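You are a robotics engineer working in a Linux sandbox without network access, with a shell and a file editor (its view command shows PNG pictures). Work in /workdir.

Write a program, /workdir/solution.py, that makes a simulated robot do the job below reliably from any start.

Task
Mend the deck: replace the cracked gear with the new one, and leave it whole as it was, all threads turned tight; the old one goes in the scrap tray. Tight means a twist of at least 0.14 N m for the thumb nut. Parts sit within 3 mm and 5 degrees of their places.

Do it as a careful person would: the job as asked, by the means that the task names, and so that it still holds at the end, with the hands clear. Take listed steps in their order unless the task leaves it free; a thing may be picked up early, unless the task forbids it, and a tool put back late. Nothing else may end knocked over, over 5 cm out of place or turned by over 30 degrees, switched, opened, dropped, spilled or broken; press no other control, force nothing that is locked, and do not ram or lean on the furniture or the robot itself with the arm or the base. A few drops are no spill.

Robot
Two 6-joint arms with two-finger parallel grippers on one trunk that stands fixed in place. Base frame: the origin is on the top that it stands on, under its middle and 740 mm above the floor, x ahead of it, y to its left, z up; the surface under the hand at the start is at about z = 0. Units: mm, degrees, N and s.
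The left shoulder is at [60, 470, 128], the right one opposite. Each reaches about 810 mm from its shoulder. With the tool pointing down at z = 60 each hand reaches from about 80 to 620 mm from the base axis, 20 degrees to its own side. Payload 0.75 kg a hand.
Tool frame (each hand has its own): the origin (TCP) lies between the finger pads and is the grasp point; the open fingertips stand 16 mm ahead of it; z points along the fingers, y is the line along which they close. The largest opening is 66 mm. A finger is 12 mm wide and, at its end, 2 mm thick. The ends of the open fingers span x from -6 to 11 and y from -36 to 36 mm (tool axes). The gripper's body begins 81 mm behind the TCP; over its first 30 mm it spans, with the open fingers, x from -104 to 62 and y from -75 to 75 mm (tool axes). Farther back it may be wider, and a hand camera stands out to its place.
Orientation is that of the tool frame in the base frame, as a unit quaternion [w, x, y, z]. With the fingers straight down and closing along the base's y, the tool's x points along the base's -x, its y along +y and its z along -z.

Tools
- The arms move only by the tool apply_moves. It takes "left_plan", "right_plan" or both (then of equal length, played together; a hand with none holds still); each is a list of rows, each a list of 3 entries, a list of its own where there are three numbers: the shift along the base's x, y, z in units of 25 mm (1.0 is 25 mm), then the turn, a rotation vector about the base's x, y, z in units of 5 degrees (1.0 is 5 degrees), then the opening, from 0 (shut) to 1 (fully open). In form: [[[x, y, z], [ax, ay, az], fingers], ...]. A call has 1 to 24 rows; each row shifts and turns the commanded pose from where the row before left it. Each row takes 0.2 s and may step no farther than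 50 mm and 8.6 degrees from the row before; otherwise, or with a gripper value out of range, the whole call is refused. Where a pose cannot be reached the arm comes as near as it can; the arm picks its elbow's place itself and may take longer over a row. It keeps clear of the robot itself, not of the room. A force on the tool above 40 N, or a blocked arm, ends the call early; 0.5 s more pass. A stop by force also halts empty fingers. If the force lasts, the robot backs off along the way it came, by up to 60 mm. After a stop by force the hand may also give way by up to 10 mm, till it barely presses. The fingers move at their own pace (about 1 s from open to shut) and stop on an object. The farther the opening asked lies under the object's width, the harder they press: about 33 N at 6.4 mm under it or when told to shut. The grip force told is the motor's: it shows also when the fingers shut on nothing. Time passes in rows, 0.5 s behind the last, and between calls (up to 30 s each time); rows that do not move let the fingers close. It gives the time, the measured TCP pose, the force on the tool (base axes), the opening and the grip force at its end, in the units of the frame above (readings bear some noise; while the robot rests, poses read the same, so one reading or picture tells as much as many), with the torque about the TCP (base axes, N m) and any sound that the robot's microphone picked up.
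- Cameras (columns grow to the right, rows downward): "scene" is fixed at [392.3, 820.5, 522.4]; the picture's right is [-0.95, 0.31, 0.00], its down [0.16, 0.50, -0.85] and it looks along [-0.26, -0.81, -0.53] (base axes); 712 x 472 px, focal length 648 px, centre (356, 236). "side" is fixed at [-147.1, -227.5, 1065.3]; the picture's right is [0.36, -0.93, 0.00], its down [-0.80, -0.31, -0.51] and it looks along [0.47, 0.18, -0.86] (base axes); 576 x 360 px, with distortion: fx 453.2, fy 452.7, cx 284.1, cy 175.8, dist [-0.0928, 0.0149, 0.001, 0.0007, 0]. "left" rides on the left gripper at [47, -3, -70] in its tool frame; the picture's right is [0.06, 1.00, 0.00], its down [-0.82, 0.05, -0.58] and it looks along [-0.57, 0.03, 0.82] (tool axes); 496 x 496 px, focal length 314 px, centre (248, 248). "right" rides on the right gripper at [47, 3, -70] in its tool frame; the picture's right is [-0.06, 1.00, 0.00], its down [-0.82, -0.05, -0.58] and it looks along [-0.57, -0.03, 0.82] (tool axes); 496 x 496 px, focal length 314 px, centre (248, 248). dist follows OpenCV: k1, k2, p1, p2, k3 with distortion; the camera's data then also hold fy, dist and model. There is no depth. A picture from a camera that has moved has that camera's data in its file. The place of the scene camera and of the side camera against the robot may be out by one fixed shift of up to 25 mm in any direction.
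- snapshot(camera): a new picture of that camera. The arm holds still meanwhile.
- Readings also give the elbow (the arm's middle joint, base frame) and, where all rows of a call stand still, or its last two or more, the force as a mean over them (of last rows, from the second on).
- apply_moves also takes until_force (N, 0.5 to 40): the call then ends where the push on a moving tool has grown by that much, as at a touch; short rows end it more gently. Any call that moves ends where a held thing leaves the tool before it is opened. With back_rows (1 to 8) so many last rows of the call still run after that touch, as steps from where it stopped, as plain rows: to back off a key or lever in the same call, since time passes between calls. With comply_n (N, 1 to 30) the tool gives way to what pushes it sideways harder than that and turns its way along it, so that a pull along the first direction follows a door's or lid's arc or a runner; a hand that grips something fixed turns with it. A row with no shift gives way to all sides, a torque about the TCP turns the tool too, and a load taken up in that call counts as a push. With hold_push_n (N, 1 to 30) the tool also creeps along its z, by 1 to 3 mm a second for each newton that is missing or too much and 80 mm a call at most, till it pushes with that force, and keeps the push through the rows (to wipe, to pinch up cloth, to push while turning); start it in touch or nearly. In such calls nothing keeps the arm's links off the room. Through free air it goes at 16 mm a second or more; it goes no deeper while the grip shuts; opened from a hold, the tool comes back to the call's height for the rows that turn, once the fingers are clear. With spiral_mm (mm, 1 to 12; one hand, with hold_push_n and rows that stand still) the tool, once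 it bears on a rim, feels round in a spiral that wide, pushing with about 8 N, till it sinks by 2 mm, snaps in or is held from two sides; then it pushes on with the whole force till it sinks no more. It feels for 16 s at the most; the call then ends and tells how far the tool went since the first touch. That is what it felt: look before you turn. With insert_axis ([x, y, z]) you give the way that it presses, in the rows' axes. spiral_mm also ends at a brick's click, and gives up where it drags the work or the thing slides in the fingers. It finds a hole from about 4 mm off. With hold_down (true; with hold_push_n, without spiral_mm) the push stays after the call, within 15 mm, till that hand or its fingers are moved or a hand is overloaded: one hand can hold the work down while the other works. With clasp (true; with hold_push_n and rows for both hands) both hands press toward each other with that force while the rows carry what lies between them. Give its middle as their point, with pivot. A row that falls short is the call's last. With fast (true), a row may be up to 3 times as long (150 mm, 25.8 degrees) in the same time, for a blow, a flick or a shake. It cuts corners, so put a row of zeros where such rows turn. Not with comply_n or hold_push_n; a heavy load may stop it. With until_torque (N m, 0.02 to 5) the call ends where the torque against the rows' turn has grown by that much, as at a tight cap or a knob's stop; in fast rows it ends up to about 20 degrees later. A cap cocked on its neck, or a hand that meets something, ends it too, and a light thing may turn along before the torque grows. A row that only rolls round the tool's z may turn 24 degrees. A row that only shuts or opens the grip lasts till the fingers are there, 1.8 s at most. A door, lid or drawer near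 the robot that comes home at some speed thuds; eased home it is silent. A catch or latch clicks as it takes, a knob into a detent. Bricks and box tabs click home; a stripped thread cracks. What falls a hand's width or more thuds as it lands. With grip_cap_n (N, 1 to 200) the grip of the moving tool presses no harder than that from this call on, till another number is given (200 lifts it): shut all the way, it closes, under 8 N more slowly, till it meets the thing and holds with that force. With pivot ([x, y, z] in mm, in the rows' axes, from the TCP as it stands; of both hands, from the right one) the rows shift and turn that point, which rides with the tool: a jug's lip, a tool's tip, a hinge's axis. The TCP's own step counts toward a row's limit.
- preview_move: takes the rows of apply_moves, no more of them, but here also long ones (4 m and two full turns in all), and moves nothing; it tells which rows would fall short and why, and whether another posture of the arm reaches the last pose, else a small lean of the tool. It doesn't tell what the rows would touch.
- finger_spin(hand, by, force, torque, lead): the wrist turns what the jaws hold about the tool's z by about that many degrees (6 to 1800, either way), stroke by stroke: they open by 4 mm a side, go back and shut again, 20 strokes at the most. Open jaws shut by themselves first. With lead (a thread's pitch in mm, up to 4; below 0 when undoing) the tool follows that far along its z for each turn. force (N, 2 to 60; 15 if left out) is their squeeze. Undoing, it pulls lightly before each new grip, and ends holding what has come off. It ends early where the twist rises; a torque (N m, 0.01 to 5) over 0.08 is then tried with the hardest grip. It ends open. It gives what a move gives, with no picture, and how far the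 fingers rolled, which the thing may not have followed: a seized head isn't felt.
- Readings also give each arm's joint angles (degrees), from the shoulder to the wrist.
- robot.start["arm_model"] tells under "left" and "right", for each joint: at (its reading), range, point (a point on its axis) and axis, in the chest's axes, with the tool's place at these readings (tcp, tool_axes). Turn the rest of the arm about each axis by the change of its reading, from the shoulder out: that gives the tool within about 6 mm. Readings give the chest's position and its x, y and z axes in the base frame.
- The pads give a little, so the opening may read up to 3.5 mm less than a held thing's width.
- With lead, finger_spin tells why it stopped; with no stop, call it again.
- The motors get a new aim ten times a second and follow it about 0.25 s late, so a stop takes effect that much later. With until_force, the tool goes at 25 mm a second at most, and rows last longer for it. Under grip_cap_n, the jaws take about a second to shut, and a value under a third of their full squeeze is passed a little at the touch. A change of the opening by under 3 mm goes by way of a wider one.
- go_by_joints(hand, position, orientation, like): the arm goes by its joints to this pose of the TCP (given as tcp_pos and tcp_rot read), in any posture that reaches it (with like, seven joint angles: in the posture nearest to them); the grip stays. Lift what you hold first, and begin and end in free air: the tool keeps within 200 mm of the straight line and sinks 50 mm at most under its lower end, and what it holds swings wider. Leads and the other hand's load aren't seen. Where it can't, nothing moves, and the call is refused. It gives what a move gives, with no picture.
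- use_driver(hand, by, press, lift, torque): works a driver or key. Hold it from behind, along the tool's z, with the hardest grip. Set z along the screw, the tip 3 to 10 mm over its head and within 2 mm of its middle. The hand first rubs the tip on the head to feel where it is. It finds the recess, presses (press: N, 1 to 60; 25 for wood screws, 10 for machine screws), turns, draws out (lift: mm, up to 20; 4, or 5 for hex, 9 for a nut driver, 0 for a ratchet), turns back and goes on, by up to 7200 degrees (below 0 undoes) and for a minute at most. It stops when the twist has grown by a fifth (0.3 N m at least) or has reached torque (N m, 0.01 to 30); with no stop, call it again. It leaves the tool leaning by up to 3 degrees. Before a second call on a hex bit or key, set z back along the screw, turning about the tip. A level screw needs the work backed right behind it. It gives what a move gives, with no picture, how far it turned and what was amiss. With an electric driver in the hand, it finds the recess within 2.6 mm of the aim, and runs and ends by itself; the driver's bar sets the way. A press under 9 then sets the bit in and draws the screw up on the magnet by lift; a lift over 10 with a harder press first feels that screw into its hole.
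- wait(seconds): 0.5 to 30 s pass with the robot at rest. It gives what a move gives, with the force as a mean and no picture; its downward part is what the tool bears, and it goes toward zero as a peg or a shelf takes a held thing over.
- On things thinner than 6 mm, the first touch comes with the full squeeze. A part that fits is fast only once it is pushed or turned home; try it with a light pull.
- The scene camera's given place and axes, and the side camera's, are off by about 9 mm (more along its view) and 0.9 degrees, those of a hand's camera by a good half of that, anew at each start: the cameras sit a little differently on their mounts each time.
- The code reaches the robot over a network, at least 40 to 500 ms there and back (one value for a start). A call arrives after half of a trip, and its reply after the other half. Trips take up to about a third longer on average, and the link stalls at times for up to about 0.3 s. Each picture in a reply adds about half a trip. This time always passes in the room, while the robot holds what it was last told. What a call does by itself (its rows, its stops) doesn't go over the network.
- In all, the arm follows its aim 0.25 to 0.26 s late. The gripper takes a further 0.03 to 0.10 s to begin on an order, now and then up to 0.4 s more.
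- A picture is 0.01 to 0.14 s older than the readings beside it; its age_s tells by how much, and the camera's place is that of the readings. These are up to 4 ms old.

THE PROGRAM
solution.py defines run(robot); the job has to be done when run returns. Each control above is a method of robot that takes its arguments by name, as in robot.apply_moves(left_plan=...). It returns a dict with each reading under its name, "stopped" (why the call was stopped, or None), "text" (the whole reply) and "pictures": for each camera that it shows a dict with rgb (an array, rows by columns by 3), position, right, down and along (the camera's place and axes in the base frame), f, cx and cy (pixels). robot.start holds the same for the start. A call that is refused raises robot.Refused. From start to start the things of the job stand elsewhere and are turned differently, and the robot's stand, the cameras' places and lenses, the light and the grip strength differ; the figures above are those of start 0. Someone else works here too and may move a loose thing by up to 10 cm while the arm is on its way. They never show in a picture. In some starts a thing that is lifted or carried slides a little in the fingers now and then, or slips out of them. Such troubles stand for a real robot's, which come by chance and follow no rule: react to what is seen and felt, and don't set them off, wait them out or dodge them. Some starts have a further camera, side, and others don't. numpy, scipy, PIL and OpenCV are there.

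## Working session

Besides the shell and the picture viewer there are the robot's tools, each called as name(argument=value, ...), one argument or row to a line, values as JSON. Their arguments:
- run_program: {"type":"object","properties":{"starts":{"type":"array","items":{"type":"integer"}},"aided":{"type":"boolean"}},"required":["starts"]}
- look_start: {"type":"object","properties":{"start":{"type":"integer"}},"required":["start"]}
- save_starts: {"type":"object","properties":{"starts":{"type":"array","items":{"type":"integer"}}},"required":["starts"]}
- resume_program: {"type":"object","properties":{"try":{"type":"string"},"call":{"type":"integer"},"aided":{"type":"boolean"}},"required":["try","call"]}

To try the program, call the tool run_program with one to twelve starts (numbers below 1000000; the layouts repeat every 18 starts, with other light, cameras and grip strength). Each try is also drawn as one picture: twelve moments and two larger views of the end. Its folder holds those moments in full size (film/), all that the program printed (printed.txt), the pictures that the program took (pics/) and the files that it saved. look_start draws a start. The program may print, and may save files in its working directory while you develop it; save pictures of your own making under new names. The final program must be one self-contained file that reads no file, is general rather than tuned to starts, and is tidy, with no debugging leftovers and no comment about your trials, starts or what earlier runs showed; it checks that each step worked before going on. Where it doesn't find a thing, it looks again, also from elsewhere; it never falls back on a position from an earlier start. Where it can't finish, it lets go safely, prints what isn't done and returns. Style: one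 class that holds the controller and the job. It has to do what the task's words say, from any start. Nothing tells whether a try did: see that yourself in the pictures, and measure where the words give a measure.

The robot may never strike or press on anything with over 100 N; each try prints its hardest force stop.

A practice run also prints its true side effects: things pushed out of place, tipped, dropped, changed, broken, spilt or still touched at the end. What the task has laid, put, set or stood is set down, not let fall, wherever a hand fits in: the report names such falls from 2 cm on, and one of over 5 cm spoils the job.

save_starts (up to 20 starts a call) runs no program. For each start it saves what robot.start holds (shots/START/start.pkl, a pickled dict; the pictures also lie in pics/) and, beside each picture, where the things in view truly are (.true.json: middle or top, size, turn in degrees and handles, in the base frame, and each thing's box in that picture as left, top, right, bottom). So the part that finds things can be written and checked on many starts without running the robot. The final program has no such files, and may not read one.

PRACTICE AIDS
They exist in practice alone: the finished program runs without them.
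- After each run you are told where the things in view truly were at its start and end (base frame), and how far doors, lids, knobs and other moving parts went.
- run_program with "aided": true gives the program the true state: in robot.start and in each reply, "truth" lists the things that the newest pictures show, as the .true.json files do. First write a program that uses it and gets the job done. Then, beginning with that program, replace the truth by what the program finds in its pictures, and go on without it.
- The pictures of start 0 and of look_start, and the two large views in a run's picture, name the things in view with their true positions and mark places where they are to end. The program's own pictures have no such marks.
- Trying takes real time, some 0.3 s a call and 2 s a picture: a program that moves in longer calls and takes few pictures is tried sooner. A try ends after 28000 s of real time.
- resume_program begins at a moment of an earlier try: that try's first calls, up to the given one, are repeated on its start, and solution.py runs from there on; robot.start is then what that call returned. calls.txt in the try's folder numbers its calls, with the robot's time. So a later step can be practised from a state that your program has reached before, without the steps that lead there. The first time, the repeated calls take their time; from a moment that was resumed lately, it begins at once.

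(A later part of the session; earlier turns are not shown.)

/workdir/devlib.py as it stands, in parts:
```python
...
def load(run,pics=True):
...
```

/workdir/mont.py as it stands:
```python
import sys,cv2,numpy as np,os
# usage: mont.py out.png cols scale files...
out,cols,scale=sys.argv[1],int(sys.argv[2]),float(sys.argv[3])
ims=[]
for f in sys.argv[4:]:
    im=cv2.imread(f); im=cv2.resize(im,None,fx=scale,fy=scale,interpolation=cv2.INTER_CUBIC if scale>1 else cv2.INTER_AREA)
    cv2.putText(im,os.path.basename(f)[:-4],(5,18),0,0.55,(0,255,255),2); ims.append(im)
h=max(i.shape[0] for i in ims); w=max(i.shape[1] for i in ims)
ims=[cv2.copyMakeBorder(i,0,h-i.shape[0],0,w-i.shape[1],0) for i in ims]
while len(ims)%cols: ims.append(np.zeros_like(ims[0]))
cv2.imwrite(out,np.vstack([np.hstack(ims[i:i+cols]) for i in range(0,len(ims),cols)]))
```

View /workdir/pics/a.png

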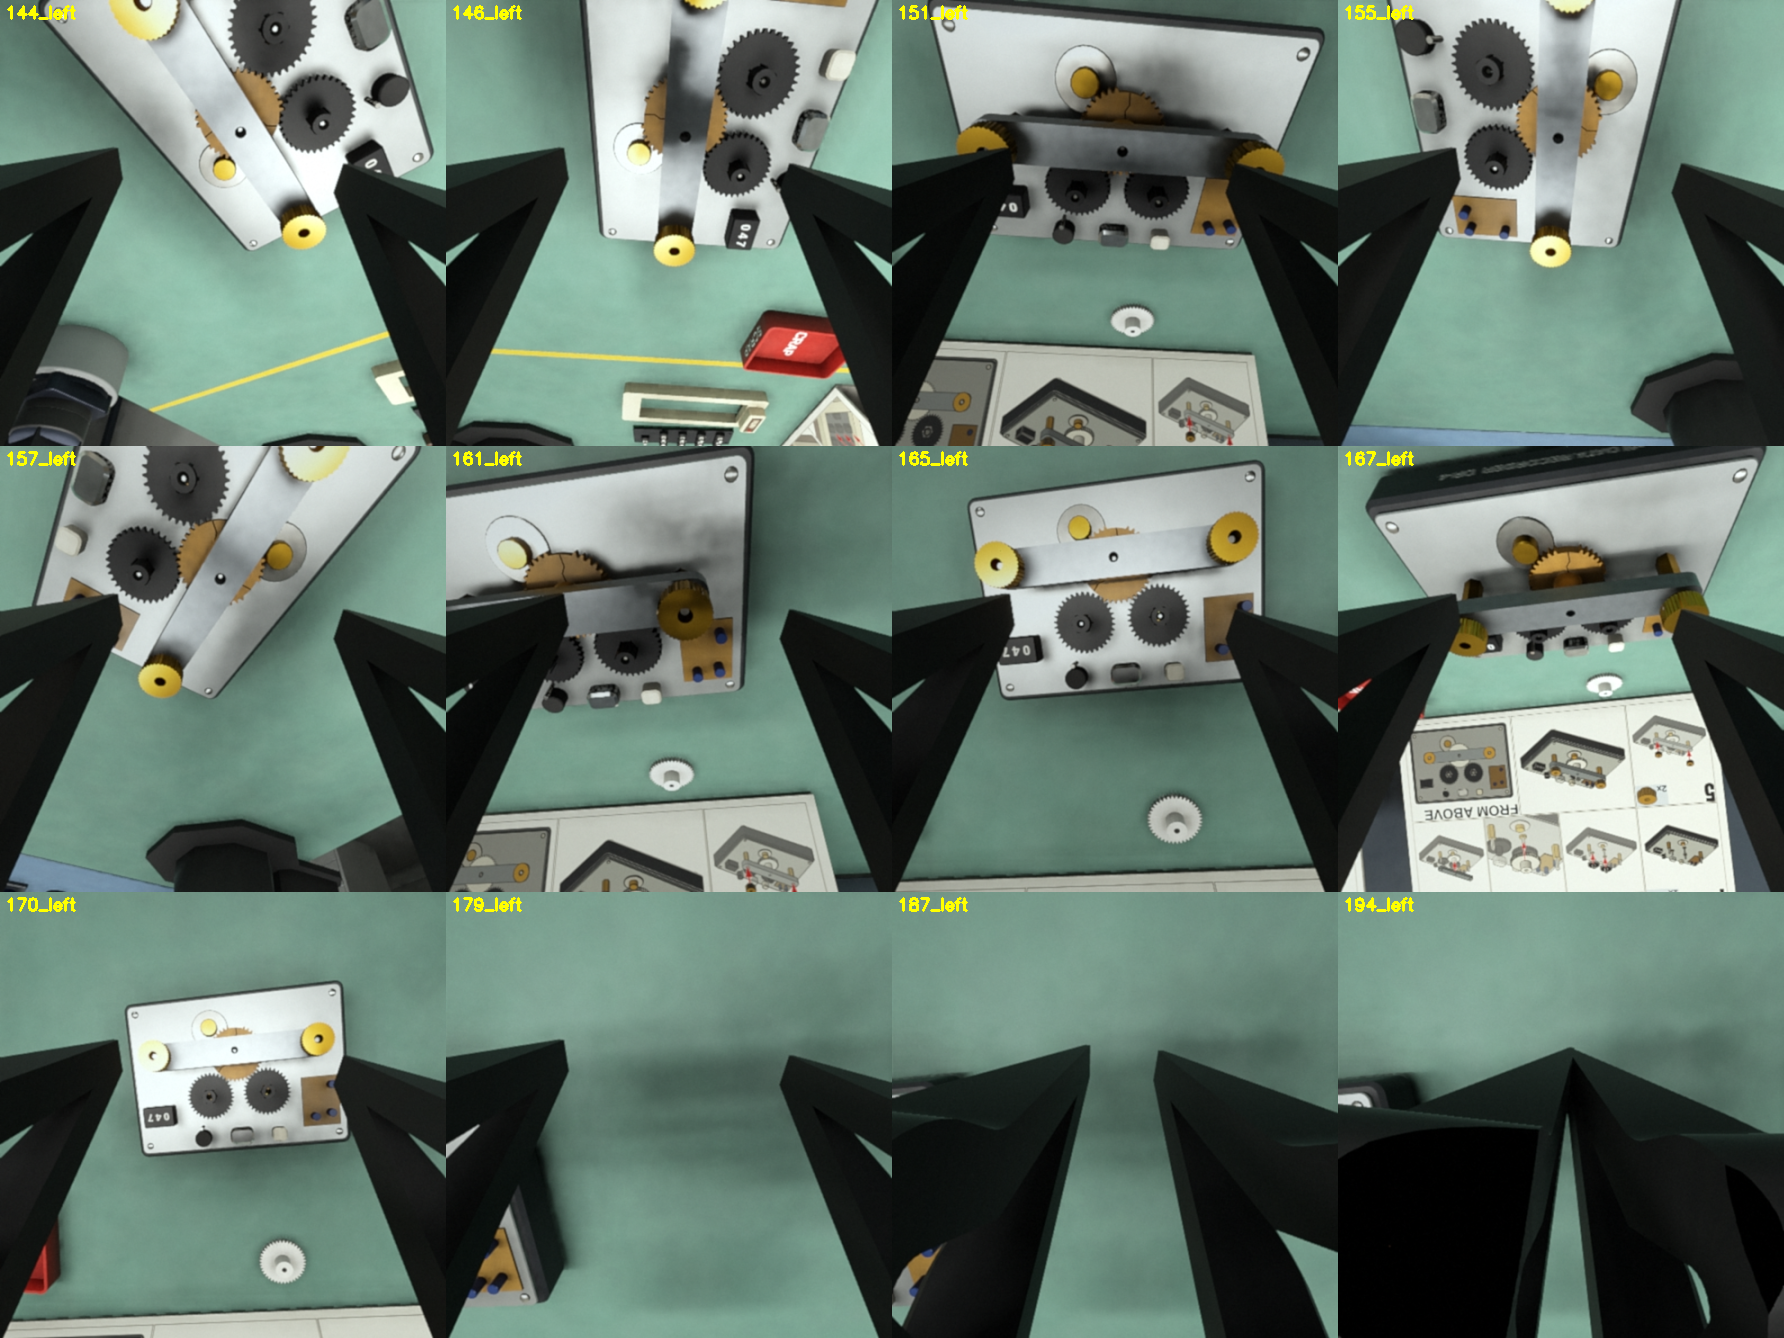

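```bash
cd /workdir
cat > vis.py <<'E'
import numpy as np, cv2
from scipy.spatial.transform import Rotation as Rot
from scipy.ndimage import map_coordinates
def pose(R=None,p=(0,0,0)):
    T=np.eye(4); T[:3,3]=p
    if R is not None: T[:3,:3]=R
    return T
def rot(v): return Rot.from_rotvec(np.asarray(v,float),degrees=True).as_matrix()
def rotvec(R): return Rot.from_matrix(R[:3,:3]).as_rotvec(degrees=True)
def apply(T,P): return np.asarray(P)@T[:3,:3].T+T[:3,3]
inv=np.linalg.inv
class View:
    def __init__(s,pic):
        s.rgb=pic['rgb']; s.f=pic['f']; s.c=np.array([pic['cx'],pic['cy']])-0.5
        s.T=pose(Rot.from_matrix(np.array([pic['right'],pic['down'],pic['along']]).T).as_matrix(),pic['position'])
        s.img=cv2.GaussianBlur(s.rgb.astype(np.float32),(0,0),0.7)
    def px(s,P): return P[...,:2]/np.maximum(P[...,2:],1)*s.f+s.c
    def sample(s,uv):
        uv=uv.astype(np.float32); return cv2.remap(s.img,uv[...,0],uv[...,1],cv2.INTER_LINEAR,borderMode=cv2.BORDER_REPLICATE)
def ortho(v,M,z,x0,x1,y0,y1,k):
    X,Y=np.meshgrid(np.arange(x0,x1,1/k),np.arange(y1,y0,-1/k))
    uv=v.px(apply(M,np.dstack([X,Y,0*X+z]))).astype(np.float32)
    return cv2.remap(v.rgb,uv[...,0],uv[...,1],cv2.INTER_CUBIC)
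E
cat > an2.py <<'E'
from devlib import *; from vis import *
log=load('005_start12'); V=[View(r['pictures']['left']) for n,k,r in log if n=='snapshot']
im=[cv2.resize(V[i].rgb[:300,40:456],None,fx=3,fy=3,interpolation=cv2.INTER_CUBIC) for i in (9,)]
cv2.imwrite('pics/a.png',np.vstack(im)[:,:,::-1])
E
python3 an2.py
```

```text
(no output)
```

View /workdir/pics/a.png

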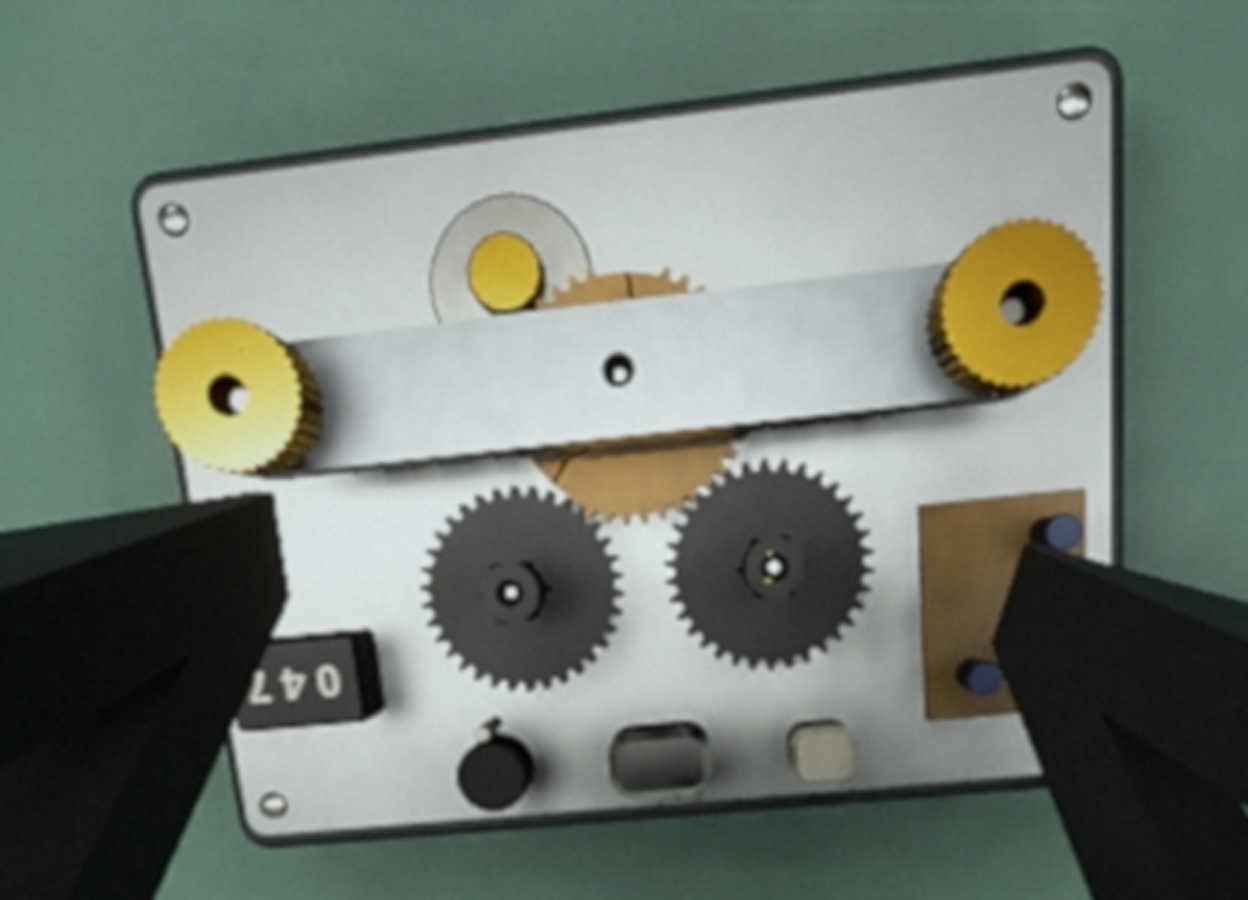

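```bash
cd /workdir; cat > an2.py <<'E'
from devlib import *; from vis import *
log=load('005_start12'); V=[View(r['pictures']['left']) for n,k,r in log if n=='snapshot']
v=V[9]
uv=np.array([[229,395],[1023,301],[618,369],[511,592],[773,566],[173,219],[1073,101],[272,804]],float); uv=(uv+0.5)/3-0.5+[40,0]
P=np.array([[52,0,71],[-52,0,71],[0,0,59],[21.25,30,47],[-21.25,30,47],[77,-40,28],[-77,-40,28],[77,68,28]],float)
ok,r,t=cv2.solvePnP(P,uv,np.array([[v.f,0,v.c[0]],[0,v.f,v.c[1]],[0,0,1]]),None,flags=cv2.SOLVEPNP_SQPNP)
M=pose(cv2.Rodrigues(r)[0],t[:,0]); print(v.px(apply(M,P))-uv); W=v.T@M; print(W[:3,3],rotvec(W))
o=ortho(v,M,27,-95,95,-60,85,7)[:,:,::-1].copy()
for x in range(-90,95,10): cv2.line(o,((x+95)*7,0),((x+95)*7,2000),(255,0,0),1); cv2.putText(o,str(x),((x+95)*7,15),0,0.5,(0,0,255),1)
for y in range(-50,85,10): cv2.line(o,(0,(85-y)*7),(2000,(85-y)*7),(255,0,0),1); cv2.putText(o,str(y),(0,(85-y)*7),0,0.5,(0,0,255),1)
cv2.imwrite('pics/a.png',o)
E
python3 an2.py
```

```text
[[ 1.63 -0.58]
 [-2.65  1.02]
 [-0.    0.01]
 [ 0.31 -0.69]
 [-0.49 -0.26]
 [ 0.22 -0.97]
 [ 0.88 -0.69]
 [-0.19  1.98]]
[287.03 131.34   9.34] [  0.62   0.32 -91.45]
```

View /workdir/pics/a.png

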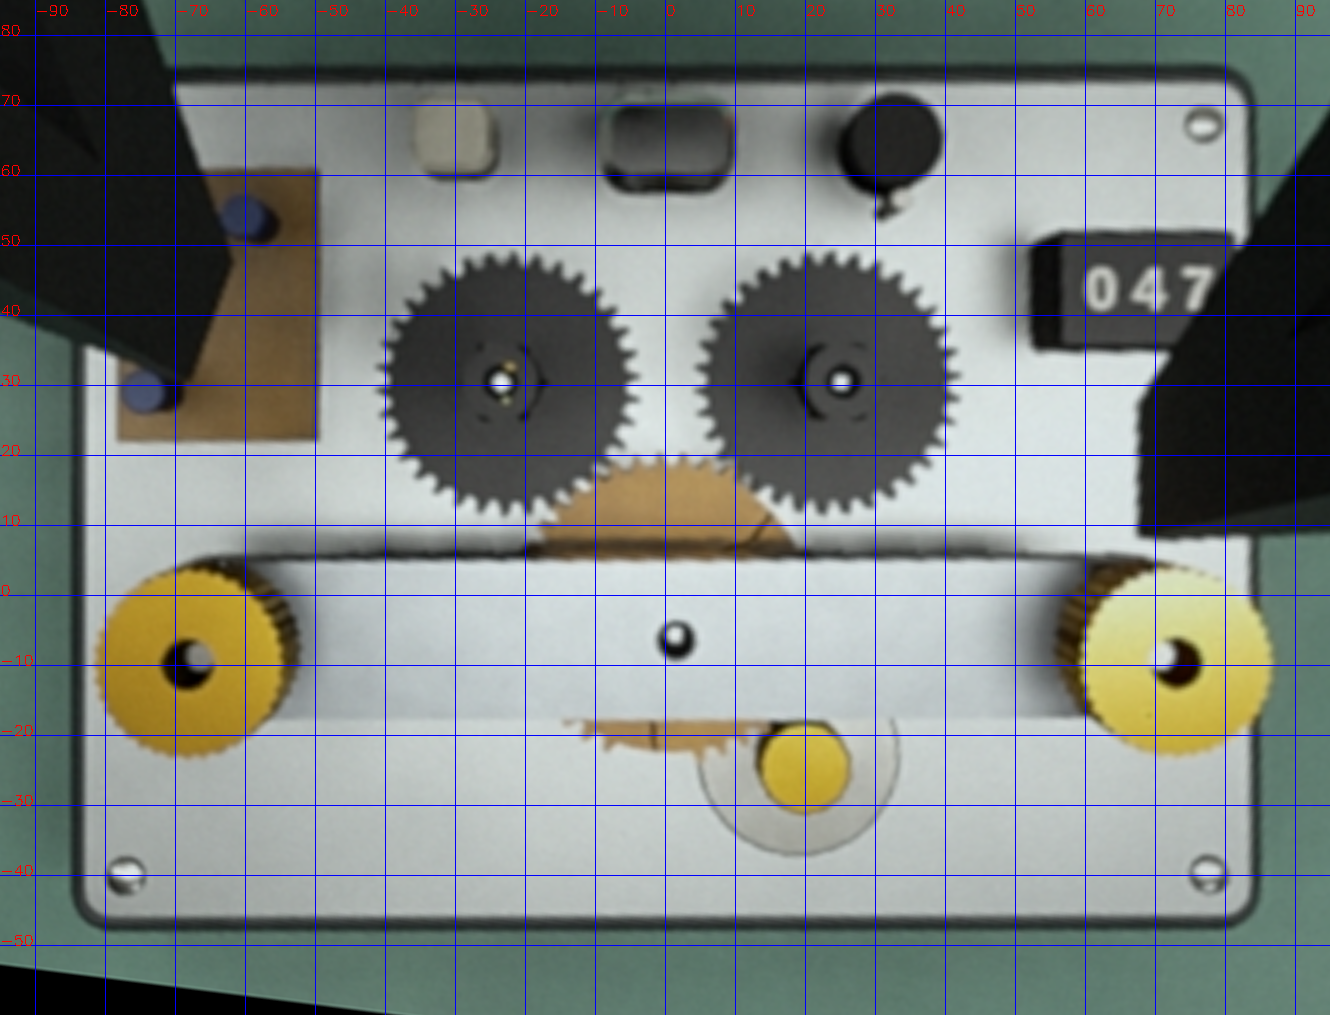

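```bash
cd /workdir; cat >> vis.py <<'E'

def ring(x,y,r,n=24):
    a=np.arange(n)*2*np.pi/n; return np.c_[x+r*np.cos(a),y+r*np.sin(a)]
def slab(x0,x1,y0,y1,r=0.0,step=4.0):
    pts=[]; C=[(x1-r,y1-r),(x0+r,y1-r),(x0+r,y0+r),(x1-r,y0+r)]
    for k in range(4):
        a=np.radians(90*k+np.array([0,30,60,90] if r>1 else [0,90]))
        arc=np.c_[C[k][0]+max(r,.05)*np.cos(a),C[k][1]+max(r,.05)*np.sin(a)]
        b=np.array(C[(k+1)%4])+max(r,.05)*np.array([np.cos(a[-1]),np.sin(a[-1])])
        n=step if isinstance(step,int) else None
        m=n[k%2] if n else (step[k%2] if isinstance(step,tuple) else int(np.ceil(np.linalg.norm(b-arc[-1])/step)))
        pts+= [arc,np.linspace(arc[-1],b,m+1)[1:-1]]
    return np.vstack(pts)
DARK=np.array([-1,-1,-1.])/3; LIGHT=-DARK; WARM=np.array([.8,.2,-1.])
class Prism:
    def __init__(s,name,outline,z0,z1,tone,rims='sb',solid=True,round_=False,weight=1.0):
        s.name=name; s.o=outline; s.z0=z0; s.z1=z1; s.tone=tone; s.rims=rims; s.solid=solid; s.weight=weight
        nx=np.roll(outline,-1,0); d=nx-outline; s.len=np.linalg.norm(d,axis=1); s.t=d/s.len[:,None]; s.n=np.c_[s.t[:,1],-s.t[:,0]]
        s.mid=(outline+nx)/2
        if round_:
            c=outline.mean(0); s.mid=c+(s.mid-c)/np.cos(np.pi/len(outline))
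        s.h=(s.mid*s.n).sum(1)
    def edges(s,eye):
        """ids of rim samples seen from eye: (index, z, sign)"""
        facing=s.n@eye[:2]-s.h; out=[]
        top=np.zeros(len(facing),bool)
        if 's' in s.rims: top|=facing<0
        if 'c' in s.rims: top|=facing>=0
        i=np.nonzero(top)[0]; out.append(np.c_[i,0*i+1])
        if 'b' in s.rims: i=np.nonzero(facing>0)[0]; out.append(np.c_[i,0*i])
        return np.vstack(out)
    def points(s,e):
        return np.c_[s.mid[e[:,0]],np.where(e[:,1],s.z1,s.z0)],np.c_[s.t[e[:,0]],np.zeros(len(e))]
    def hides(s,eye,P,margin=1.0):
        N=np.vstack([np.c_[s.n,0*s.h],[[0,0,1],[0,0,-1]]]); h=np.r_[s.h+margin,s.z1,-s.z0]
        a=h-N@eye; b=(P-eye)@N.T
        with np.errstate(divide='ignore',invalid='ignore'): t=a/b
        lo=np.where(b<0,t,0).max(1); hi=np.where(b>0,t,1).min(1)
        return lo<np.minimum(hi,0.998)
def probe(v,uv,nrm,tone,sign,reach,along=1.0):
    """find edges along normals; returns offset (px), strength"""
    k=np.arange(-reach-1,reach+1.01,0.5); tan=np.c_[-nrm[:,1],nrm[:,0]]
    prof=0
    for w in (-1,-.5,0,.5,1):
        prof=prof+v.sample(uv[:,None]+k[None,:,None]*nrm[:,None]+(w*along*np.ones(len(uv)))[:,None,None]*tan[:,None])/5
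    val=(prof*tone[:,None]).sum(2); g=val[:,:-2]-val[:,2:]
    g=np.where(sign[:,None],g,np.abs(g)); k=k[1:-1]
    peak=(g[:,1:-1]>=g[:,:-2])&(g[:,1:-1]>g[:,2:])&(g[:,1:-1]>2.0)
    sc=np.where(peak,np.sqrt(np.maximum(g[:,1:-1],0))*np.exp(-.5*(k[1:-1]/(0.7*reach))**2),0)
    i=sc.argmax(1)+1; r=np.arange(len(uv)); a,b,c=g[r,i-1],g[r,i],g[r,i+1]
    off=k[i]+0.25*(a-c)/np.minimum(a-2*b+c,-1e-6)
    return off,np.where(sc.max(1)>0,b,0)
def measure(v,M,parts,reach,mask=None):
    eye=inv(M)[:3,3]; out=[]
    for k,p in enumerate(parts):
        if p.tone is None: continue
        e=p.edges(eye)
        if not len(e): continue
        P,T=p.points(e); ok=np.ones(len(P),bool)
        for o in parts:
            if o is not p and o.solid: ok&=~o.hides(eye,P)
        Pc=apply(M,P); uv=v.px(Pc); d=v.px(apply(M,P+0.5*T))-v.px(apply(M,P-0.5*T)); L=np.linalg.norm(d,axis=1); d/=L[:,None]
        nrm=np.c_[-d[:,1],d[:,0]]
        ok&=(uv>3).all(1)&(uv<np.array(v.rgb.shape[1::-1])-4).all(1)&(Pc[:,2]>20)
        if mask is not None:
            u=np.clip(uv.round().astype(int),0,495); ok&=~mask[u[:,1],u[:,0]]
        if not ok.any(): continue
        e,P,uv,nrm,L=e[ok],P[ok],uv[ok],nrm[ok],L[ok]
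        crease=(e[:,1]==1)&(p.n[e[:,0]]@eye[:2]-p.h[e[:,0]]>=0)
        off,st=probe(v,uv,nrm,np.tile(p.tone,(len(uv),1)),np.ones(len(uv),bool),reach,np.clip(L*p.len[e[:,0]]*0.4,0.5,5))
        out.append(dict(k=k,e=e,P=P,uv=uv+off[:,None]*nrm,n=nrm,st=st,w=p.weight*np.minimum(st/10,1)*(st>0)))
    return out
def cat(ms,key): return np.concatenate([m[key] for m in ms])
def fit(v,M,parts,mask=None,reaches=(12,8,5,3,2,2),sig=(3,10)):
    M0=M.copy()
    for reach in reaches:
        ms=measure(v,M,parts,reach,mask); P,uv,n,w=(cat(ms,k) for k in ('P','uv','n','w'))
        for it in range(4):
            Pc=apply(M,P); r=((v.px(Pc)-uv)*n).sum(1)
            g=np.c_[n,-(n*Pc[:,:2]).sum(1)/Pc[:,2]]*v.f/Pc[:,2:]; g=g@M[:3,:3]
            J=np.c_[np.cross(P,g)*np.pi/180,g]; s=max(0.4,reach/4); W=w/(1+(r/s)**2)**2/s**2
            D=inv(M0)@M; x=np.r_[rotvec(D),D[:3,3]]; L=np.diag(1/np.repeat(sig,3)**2.)
            d=-np.linalg.solve(J.T@(J*W[:,None])+L,J.T@(W*r)+L@x); M=M@pose(rot(d[:3]),d[3:])
    good=(np.abs(r)<1)&(w>0)
    return M,ms,good.mean(),np.sqrt((r[good]**2).mean())
def draw(v,M,ms,k=2):
    im=cv2.resize(v.rgb[:,:,::-1],None,fx=k,fy=k,interpolation=cv2.INTER_CUBIC)
    for m in ms:
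        a=v.px(apply(M,m['P'])); r=((a-m['uv'])*m['n']).sum(1)
        for p,e,w in zip(a,r,m['w']):
            cv2.circle(im,tuple((((p+.5)*k-.5)*8).round().astype(int)),10,(255,0,0) if w==0 else (0,255,0) if abs(e)<.7 else (0,0,255),-1,cv2.LINE_AA,3)
    return im
def finger_mask(v):
    d=(v.img.max(2)<42).astype(np.uint8); d=cv2.morphologyEx(d,cv2.MORPH_OPEN,np.ones((9,9),np.uint8))
    n,lab=cv2.connectedComponents(d); ids=set(lab[300:,0])|set(lab[300:,-1]); ids.discard(0)
    return cv2.dilate(np.isin(lab,list(ids)).astype(np.uint8),np.ones((11,11),np.uint8))>0
E
cat > model0.py <<'E'
from vis import *
PAR=dict(pz=25.,px0=-83.,px1=83.,py0=-46.,py1=74.,bx=85.,by0=-48.,by1=76.,bz=23.,hr=15.7,hz=38.,hx=21.25,hy=30.,
 cx0=-78.,cx1=-50.,cy0=22.,cy1=61.,cz=27.,kx0=53.,kx1=75.,ky0=35.,ky1=50.,kz=37.,rx=30.,ry=63.,rr=6.,rz=38.,mx=18.5,my=-21.,mr=6.,mz=34.,nr=9.8,nh=2.5,nz=71.,bw=9.,bh=2.2,brz=59.)
def deck(p,nuts=True):
    class o: pass
    o.__dict__; a=type('a',(),p)
    L=[Prism('plate',slab(a.px0,a.px1,a.py0,a.py1,4,(36,26)),a.pz-2,a.pz,LIGHT,'sc'),
       Prism('body',slab(-a.bx,a.bx,a.by0,a.by1,6,(24,18)),2,a.bz,DARK,'s'),
       Prism('pcb',slab(a.cx0,a.cx1,a.cy0,a.cy1,0,(7,9)),a.pz,a.cz,WARM,'sc'),
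       Prism('counter',slab(a.kx0,a.kx1,a.ky0,a.ky1,0,(6,4)),a.pz,a.kz,DARK,'s'),
       Prism('roller',ring(a.rx,a.ry,a.rr,12),a.pz+2,a.rz,DARK,'s',round_=True),
       Prism('pulley',ring(a.mx,a.my,a.mr,16),a.pz+2,a.mz,WARM,'s',round_=True),
       Prism('gear',ring(0,0,19.5),33,38,None),
       Prism('bridge',slab(-61,61,-a.bw,a.bw,8,(20,1)),50,a.brz,None),
       Prism('bhole',ring(0,0,a.bh,10),50,a.brz,DARK,'sc',False,True)]
    for x,y in ((-56,53),(-70,29),(-70,53)): L.append(Prism('cap',ring(x,y,3.5,8),a.pz,37,None))
    for s in (-1,1):
        L+=[Prism('hub',ring(s*a.hx,a.hy,a.hr,16),a.hz-5,a.hz,DARK,'sb',round_=True,weight=0.3),
            Prism('post',ring(s*52,0,5,8),a.pz,50,None)]
        if nuts: L+=[Prism('nut',ring(s*52,0,a.nr,24),63,a.nz,WARM,'s',round_=True),
            Prism('nhole',ring(s*52,0,a.nh,10),63,a.nz,-WARM*.5+DARK*.5,'sc',False,True)]
    return L
E
cat > an3.py <<'E'
from devlib import *; from model0 import *
import pickle
data=[]
for run,W0 in (('005_start12',pose(rot([0,0,-91]),[287,131,8])),('005_start4',pose(rot([0,0,-84]),[249,113,0]))):
    log=load(run); ims=[]
    for i,(n,k,r) in enumerate(log):
        if n!='snapshot' or len(ims)>=14: continue
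        v=View(r['pictures']['left']); mask=finger_mask(v); best=None
        rng=np.random.default_rng(0)
        for t in range(14):
            M=inv(v.T)@W0@pose(None,rng.normal(size=3)*[7,7,3]*(t>0))
            res=fit(v,M,deck(PAR),mask,(24,16,12,8,5,3,2),(3,20))
            if best is None or res[2]>best[2]: best=res
            if best[2]>.6: break
        M,ms,q,rms=best; W=v.T@M; print(run,i,round(q,2),round(rms,2),W[:3,3],rotvec(W)); ims.append(draw(v,M,ms,1))
        data.append((run,i,M))
    cv2.imwrite(f'pics/{run}.png',np.vstack([np.hstack(ims[i:i+4]) for i in (0,4,8)]))
pickle.dump(data,open('poses0.pkl','wb'))
E
time python3 an3.py
```

```text
005_start12 248 0.66 0.44 [297.   130.99   7.9 ] [ -0.7    0.71 -90.89]
005_start12 251 0.6 0.38 [294.28 133.17   7.72] [  0.03  -0.85 -90.9 ]
005_start12 254 0.62 0.42 [287.91 133.49   9.12] [  0.67   0.29 -91.32]
005_start12 257 0.66 0.31 [286.37 129.44   8.93] [ -0.05   1.94 -91.07]
005_start12 260 0.69 0.4 [285.28 124.2    8.5 ] [  1.49   1.59 -90.97]
005_start12 263 0.69 0.42 [290.64 121.56   8.2 ] [  2.12   1.8  -91.36]
005_start12 266 0.68 0.41 [293.09 121.51   7.9 ] [  1.17   2.41 -91.3 ]
005_start12 271 0.5 0.37 [286.16 129.55   5.45] [  1.2   -0.45 -91.19]
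005_start12 274 0.59 0.37 [288.96 130.78   7.21] [  2.06  -0.21 -90.9 ]
005_start12 277 0.66 0.32 [287.22 131.15  11.64] [  0.2    0.55 -91.34]
005_start12 280 0.53 0.45 [289.29 130.8    4.84] [  2.03   4.85 -88.96]
005_start12 283 0.64 0.28 [287.3  131.47  11.22] [ -0.43   1.05 -91.35]
005_start12 286 0.5 0.4 [290.74 129.7    5.94] [  2.84   2.9  -90.09]
005_start12 289 0.62 0.42 [284.28 132.15   9.28] [  0.51   0.94 -91.02]
005_start4 248 0.63 0.48 [247.47  90.29  -7.33] [ -1.31  -4.46 -82.38]
005_start4 251 0.64 0.43 [253.    90.58  -7.17] [ -0.34  -5.49 -82.27]
005_start4 254 0.62 0.47 [256.65  94.    -6.82] [  0.03  -5.45 -82.91]
005_start4 257 0.82 0.37 [255.95  99.25  -5.89] [  0.32  -4.43 -82.52]
005_start4 260 0.72 0.39 [252.83 102.78  -5.78] [  0.36  -4.02 -82.53]
005_start4 263 0.69 0.36 [248.66 104.12  -7.31] [  0.96  -3.53 -82.74]
005_start4 266 0.71 0.42 [246.14 103.42  -7.58] [  0.2   -3.01 -82.49]
005_start4 271 0.63 0.36 [257.61  96.78  -4.76] [  1.55  -4.2  -82.66]
005_start4 274 0.75 0.36 [254.23  96.83  -8.01] [  0.49  -4.21 -82.5 ]
005_start4 277 0.65 0.38 [255.56 100.77 -16.48] [  1.72  -3.45 -81.36]
005_start4 280 0.53 0.34 [256.94  92.15  -3.54] [ -0.75  -5.43 -84.13]
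005_start4 283 0.76 0.48 [256.36 100.13 -17.78] [  1.42  -2.92 -81.43]
005_start4 286 0.53 0.43 [258.31  96.13  -5.59] [  0.75  -2.29 -82.42]
005_start4 289 0.65 0.41 [258.6   96.27  -9.34] [ -0.03  -4.35 -82.56]
real	0m25.850s
user	0m25.706s
sys	0m0.168s
```

View /workdir/pics/005_start4.png

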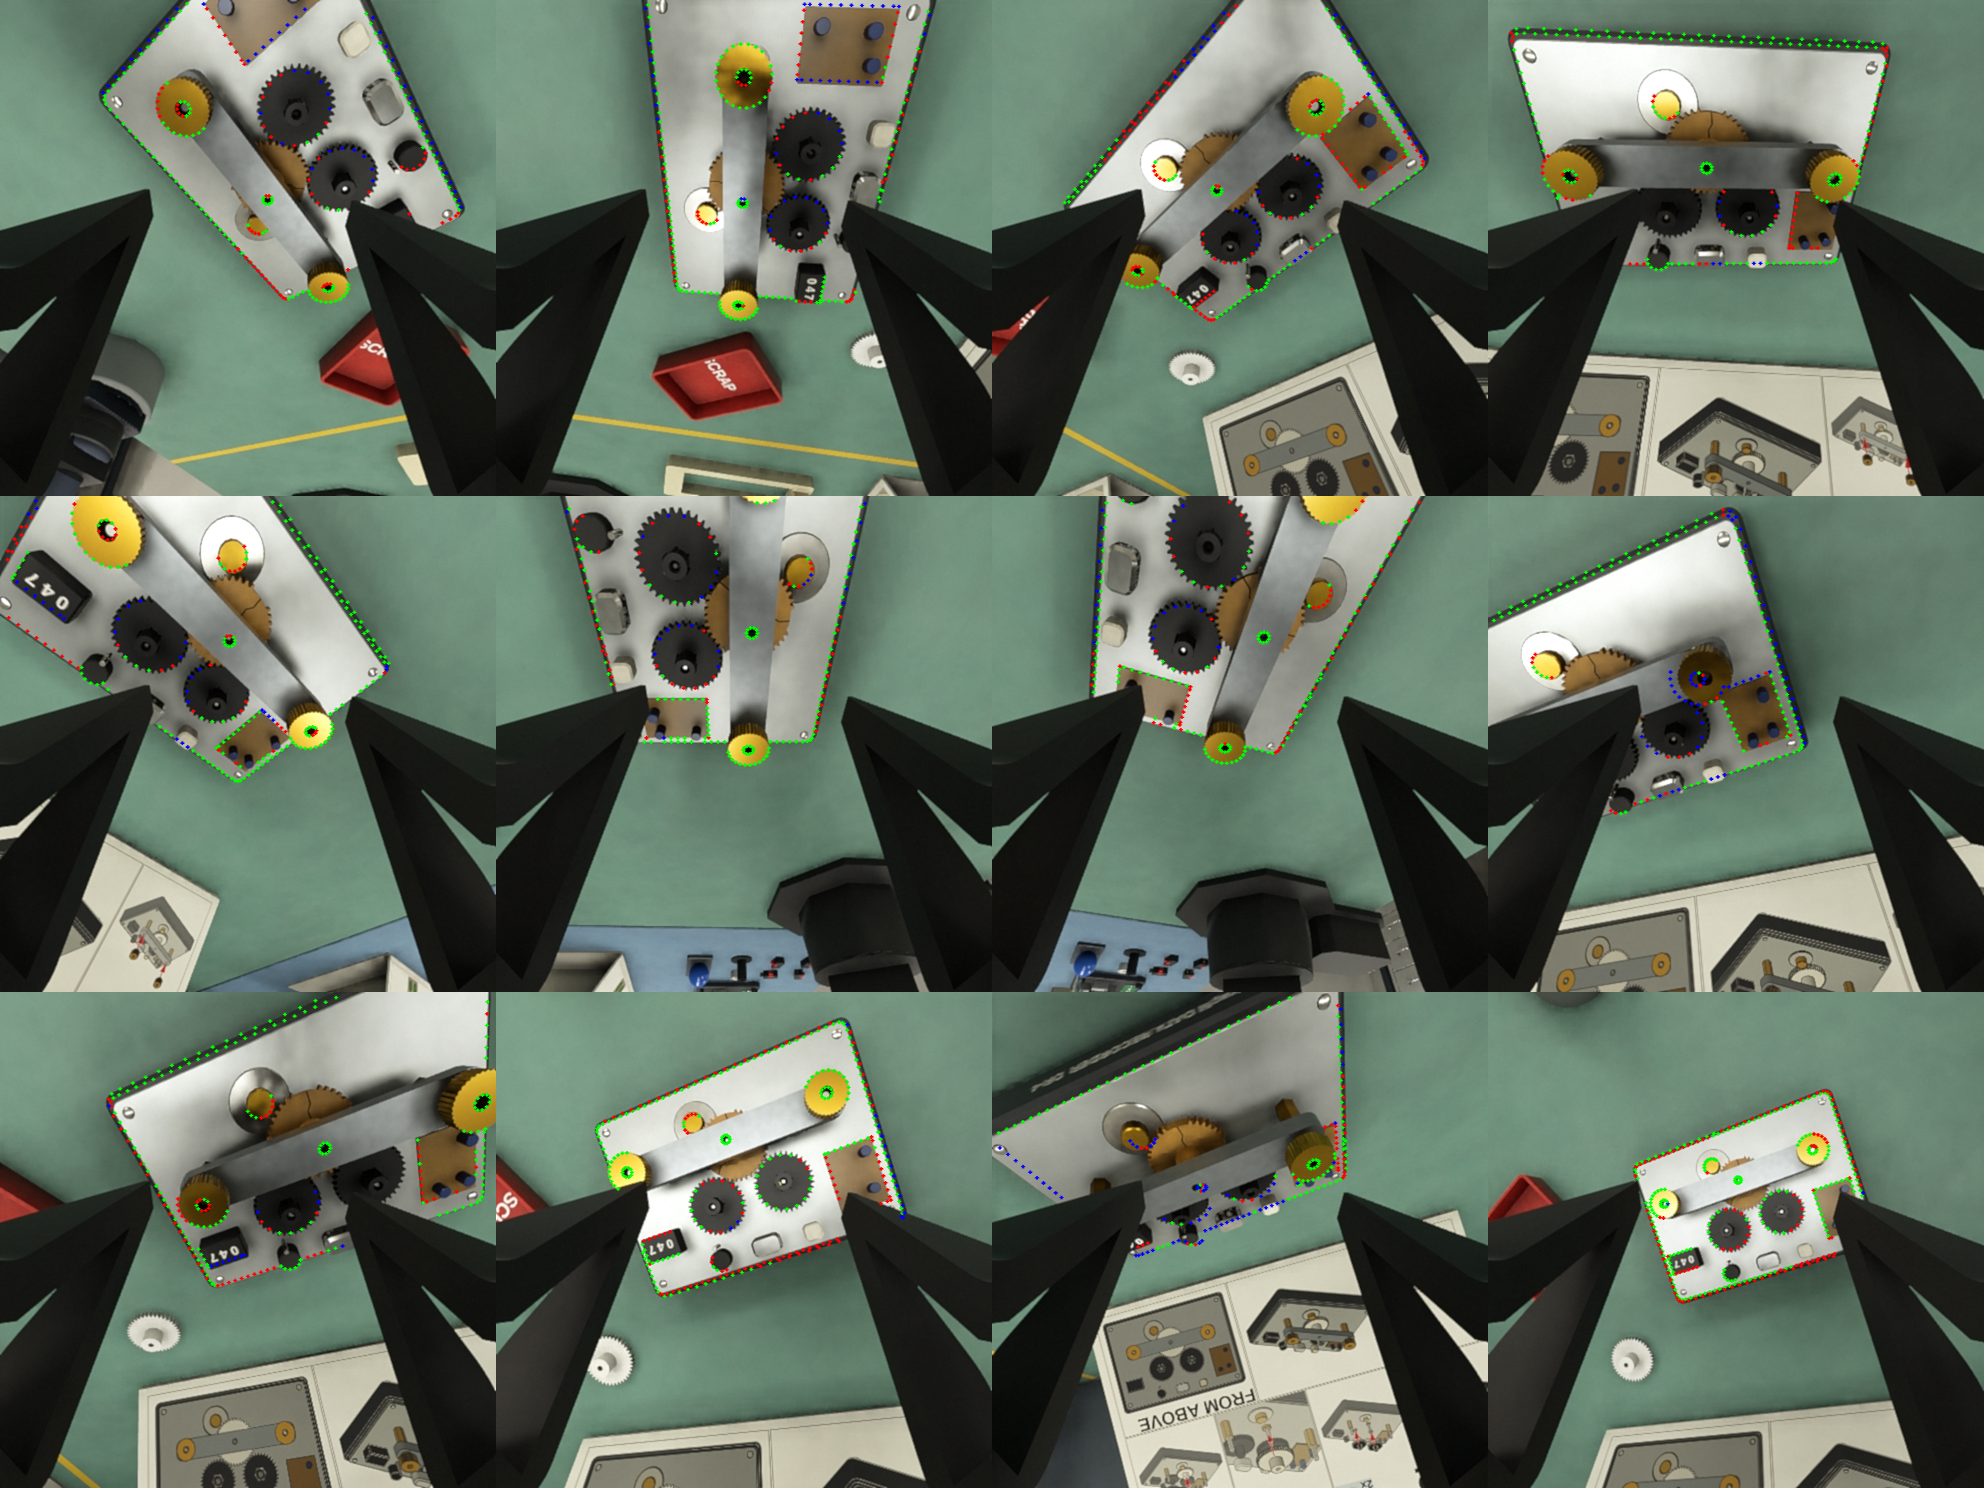

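```bash
cd /workdir; cat > bundle.py <<'E'
from devlib import *; from vis import *
def bundle(items,make,PAR,free,rounds=5,reach=(4,3,2.5,2,2,2,2,2)):
    """items: dicts with v, M, mask, kw"""
    for rd in range(rounds):
        n=len(free); H=np.eye(n)*0.05; b=np.zeros(n); stats={}
        for it in items:
            v=it['v']; parts=make(PAR,**it.get('kw',{}))
            M,ms,q,rms=fit(v,it['M'],parts,it['mask'],(reach[rd],reach[rd]),(3,10)); it.update(M=M,q=q,rms=rms,ms=ms)
            if q<.45: continue
            P,uv,nr,w=(cat(ms,k) for k in ('P','uv','n','w')); Pc=apply(M,P); r=((v.px(Pc)-uv)*nr).sum(1)
            g=np.c_[nr,-(nr*Pc[:,:2]).sum(1)/Pc[:,2]]*v.f/Pc[:,2:]; g=g@M[:3,:3]; J=np.c_[np.cross(P,g)*np.pi/180,g]
            s=max(.5,reach[rd]/3); W=w/(1+(r/s)**2)**2; A=[]
            for k in free:
                p2=make(dict(PAR,**{k:PAR[k]+.01}),**it.get('kw',{})); P2=np.vstack([p2[m['k']].points(m['e'])[0] for m in ms]); A.append(((P2-P)*g).sum(1)/.01)
            A=np.array(A).T; Hj=np.linalg.inv(J.T@(J*W[:,None])+1e-4*np.eye(6)); C=A.T@(J*W[:,None])
            H+=A.T@(A*W[:,None])-C@Hj@C.T; b+=A.T@(W*r)-C@Hj@J.T@(W*r)
            i=0
            for m in ms: stats.setdefault(parts[m['k']].name,[]).append(np.where(m['w']>0,r[i:i+len(m['w'])],9)); i+=len(m['w'])
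        d=-np.linalg.solve(H,b)
        for k,x in zip(free,d): PAR[k]+=float(np.clip(x*1.3,-1.5,1.5))
        print('round',rd,'q',np.mean([i['q'] for i in items]).round(3),'rms',np.mean([i['rms'] for i in items]).round(3),'step',np.abs(d).max().round(2))
    print({k:round(v,2) for k,v in PAR.items()})
    for k,s in stats.items():
        s=np.concatenate(s); g=np.abs(s)<1; print('  ',k,len(s),'good',g.mean().round(2),'rms',np.sqrt((s[g]**2).mean()).round(2))
E
cat > an4.py <<'E'
from bundle import *; from model0 import *
import pickle
data=pickle.load(open('poses0.pkl','rb')); logs={r:load(r) for r in {d[0] for d in data}}
items=[]
for run,i,M in data:
    v=View(logs[run][i][2]['pictures']['left'])
    if i in (271,280,286): M=inv(v.T)@[it['v'].T@it['M'] for it in items if it['run']==run and it['i']==257][0]
    it=dict(run=run,i=i,v=v,M=M,mask=finger_mask(v)); items.append(it)
    if i in (271,280,286):
        rng=np.random.default_rng(0)
        it['M']=max((fit(v,M@pose(None,rng.normal(size=3)*2*(t>0)),deck(PAR),it['mask'],(12,8,5,3,2),(2,5)) for t in range(6)),key=lambda r:r[2])[0]
bundle(items,deck,PAR,[k for k in PAR if k not in('nz','bw')],8)
for it in items:
    W=it['v'].T@it['M']; print(it['run'],it['i'],round(it['q'],2),round(it['rms'],2),W[:3,3],rotvec(W))
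pickle.dump(([(it['run'],it['i'],it['M']) for it in items],PAR),open('poses1.pkl','wb'))
E
time python3 an4.py
```

```text
round 0 q 0.659 rms 0.401 step 2.61
round 1 q 0.746 rms 0.409 step 0.92
round 2 q 0.767 rms 0.387 step 0.29
round 3 q 0.765 rms 0.38 step 0.18
round 4 q 0.78 rms 0.363 step 0.52
round 5 q 0.809 rms 0.323 step 0.7
round 6 q 0.866 rms 0.296 step 0.36
round 7 q 0.901 rms 0.283 step 0.16
{'pz': 28.83, 'px0': -81.14, 'px1': 81.16, 'py0': -43.99, 'py1': 72.17, 'bx': 85.18, 'by0': -47.98, 'by1': 76.14, 'bz': 24.3, 'hr': 15.96, 'hz': 37.45, 'hx': 21.26, 'hy': 30.08, 'cx0': -75.92, 'cx1': -48.37, 'cy0': 22.36, 'cy1': 59.86, 'cz': 30.57, 'kx0': 51.79, 'kx1': 73.78, 'ky0': 34.39, 'ky1': 49.8, 'kz': 40.37, 'rx': 30.01, 'ry': 62.08, 'rr': 6.21, 'rz': 38.87, 'mx': 18.01, 'my': -20.98, 'mr': 5.75, 'mz': 37.07, 'nr': 9.67, 'nh': 2.52, 'nz': 71.0, 'bw': 9.0, 'bh': 2.17, 'brz': 58.33}
   plate 2371 good 0.94 rms 0.24
   body 1184 good 0.96 rms 0.2
   counter 207 good 0.94 rms 0.33
   roller 146 good 0.99 rms 0.26
   pulley 232 good 0.94 rms 0.3
   bhole 255 good 0.95 rms 0.3
   hub 646 good 0.6 rms 0.37
   nut 541 good 0.9 rms 0.39
   nhole 416 good 0.97 rms 0.39
   pcb 560 good 0.93 rms 0.27
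005_start12 248 0.94 0.24 [297.2  131.9    8.73] [  0.06   1.31 -91.11]
005_start12 251 0.86 0.29 [293.3  134.57   8.78] [  0.21   1.   -91.16]
005_start12 254 0.88 0.39 [287.81 133.98   8.63] [  0.5    0.83 -91.13]
005_start12 257 0.78 0.29 [284.84 129.47   8.75] [  0.62   1.28 -91.07]
005_start12 260 0.9 0.35 [285.41 123.9    8.51] [  1.05   1.21 -91.1 ]
005_start12 263 0.89 0.32 [289.96 120.58   8.76] [  0.88   1.56 -91.05]
005_start12 266 0.92 0.24 [293.29 120.63   8.69] [  0.67   1.69 -91.1 ]
005_start12 271 0.76 0.27 [283.94 130.24   7.07] [  0.77   0.76 -91.16]
005_start12 274 0.84 0.33 [286.64 130.76   9.59] [  0.97   0.73 -91.06]
005_start12 277 0.97 0.21 [286.88 131.32  11.63] [  0.11   0.77 -91.35]
005_start12 280 0.85 0.4 [286.68 130.26   6.85] [  1.59   0.53 -90.59]
005_start12 283 0.98 0.2 [288.14 131.61  12.24] [  0.13   0.66 -91.31]
005_start12 286 0.85 0.32 [286.28 129.6    9.31] [  0.84   0.68 -91.19]
005_start12 289 0.88 0.24 [284.42 132.24   9.01] [  0.65   1.   -91.04]
005_start4 248 0.93 0.22 [248.29  91.42  -6.12] [ -0.32  -4.32 -82.39]
005_start4 251 0.91 0.24 [252.32  91.7   -6.38] [ -0.    -4.45 -82.43]
005_start4 254 0.92 0.29 [256.1   94.85  -6.43] [  0.26  -4.49 -82.44]
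005_start4 257 0.92 0.34 [255.93  99.3   -6.21] [  0.14  -4.24 -82.51]
005_start4 260 0.89 0.32 [253.08 102.61  -6.13] [  0.09  -4.17 -82.52]
005_start4 263 0.93 0.26 [248.46 102.89  -6.18] [ -0.1   -4.13 -82.5 ]
005_start4 266 0.94 0.19 [246.82 102.43  -6.41] [ -0.06  -4.02 -82.47]
005_start4 271 0.93 0.39 [257.41  98.21  -4.73] [  0.46  -4.35 -82.63]
005_start4 274 0.96 0.35 [254.16  96.57  -8.05] [ -0.06  -4.3  -82.43]
005_start4 277 0.96 0.2 [255.44 101.18 -15.92] [  1.91  -3.13 -81.41]
005_start4 280 0.87 0.26 [250.53  90.63   0.33] [ -2.03  -4.34 -84.22]
005_start4 283 0.98 0.19 [256.73 100.74 -15.74] [  1.83  -2.94 -81.08]
005_start4 286 0.88 0.33 [255.67  96.03  -3.63] [ -0.23  -4.45 -82.41]
005_start4 289 0.9 0.25 [258.97  96.64  -9.26] [  0.61  -4.38 -82.34]
real	0m43.571s
user	0m39.130s
sys	0m0.275s
```

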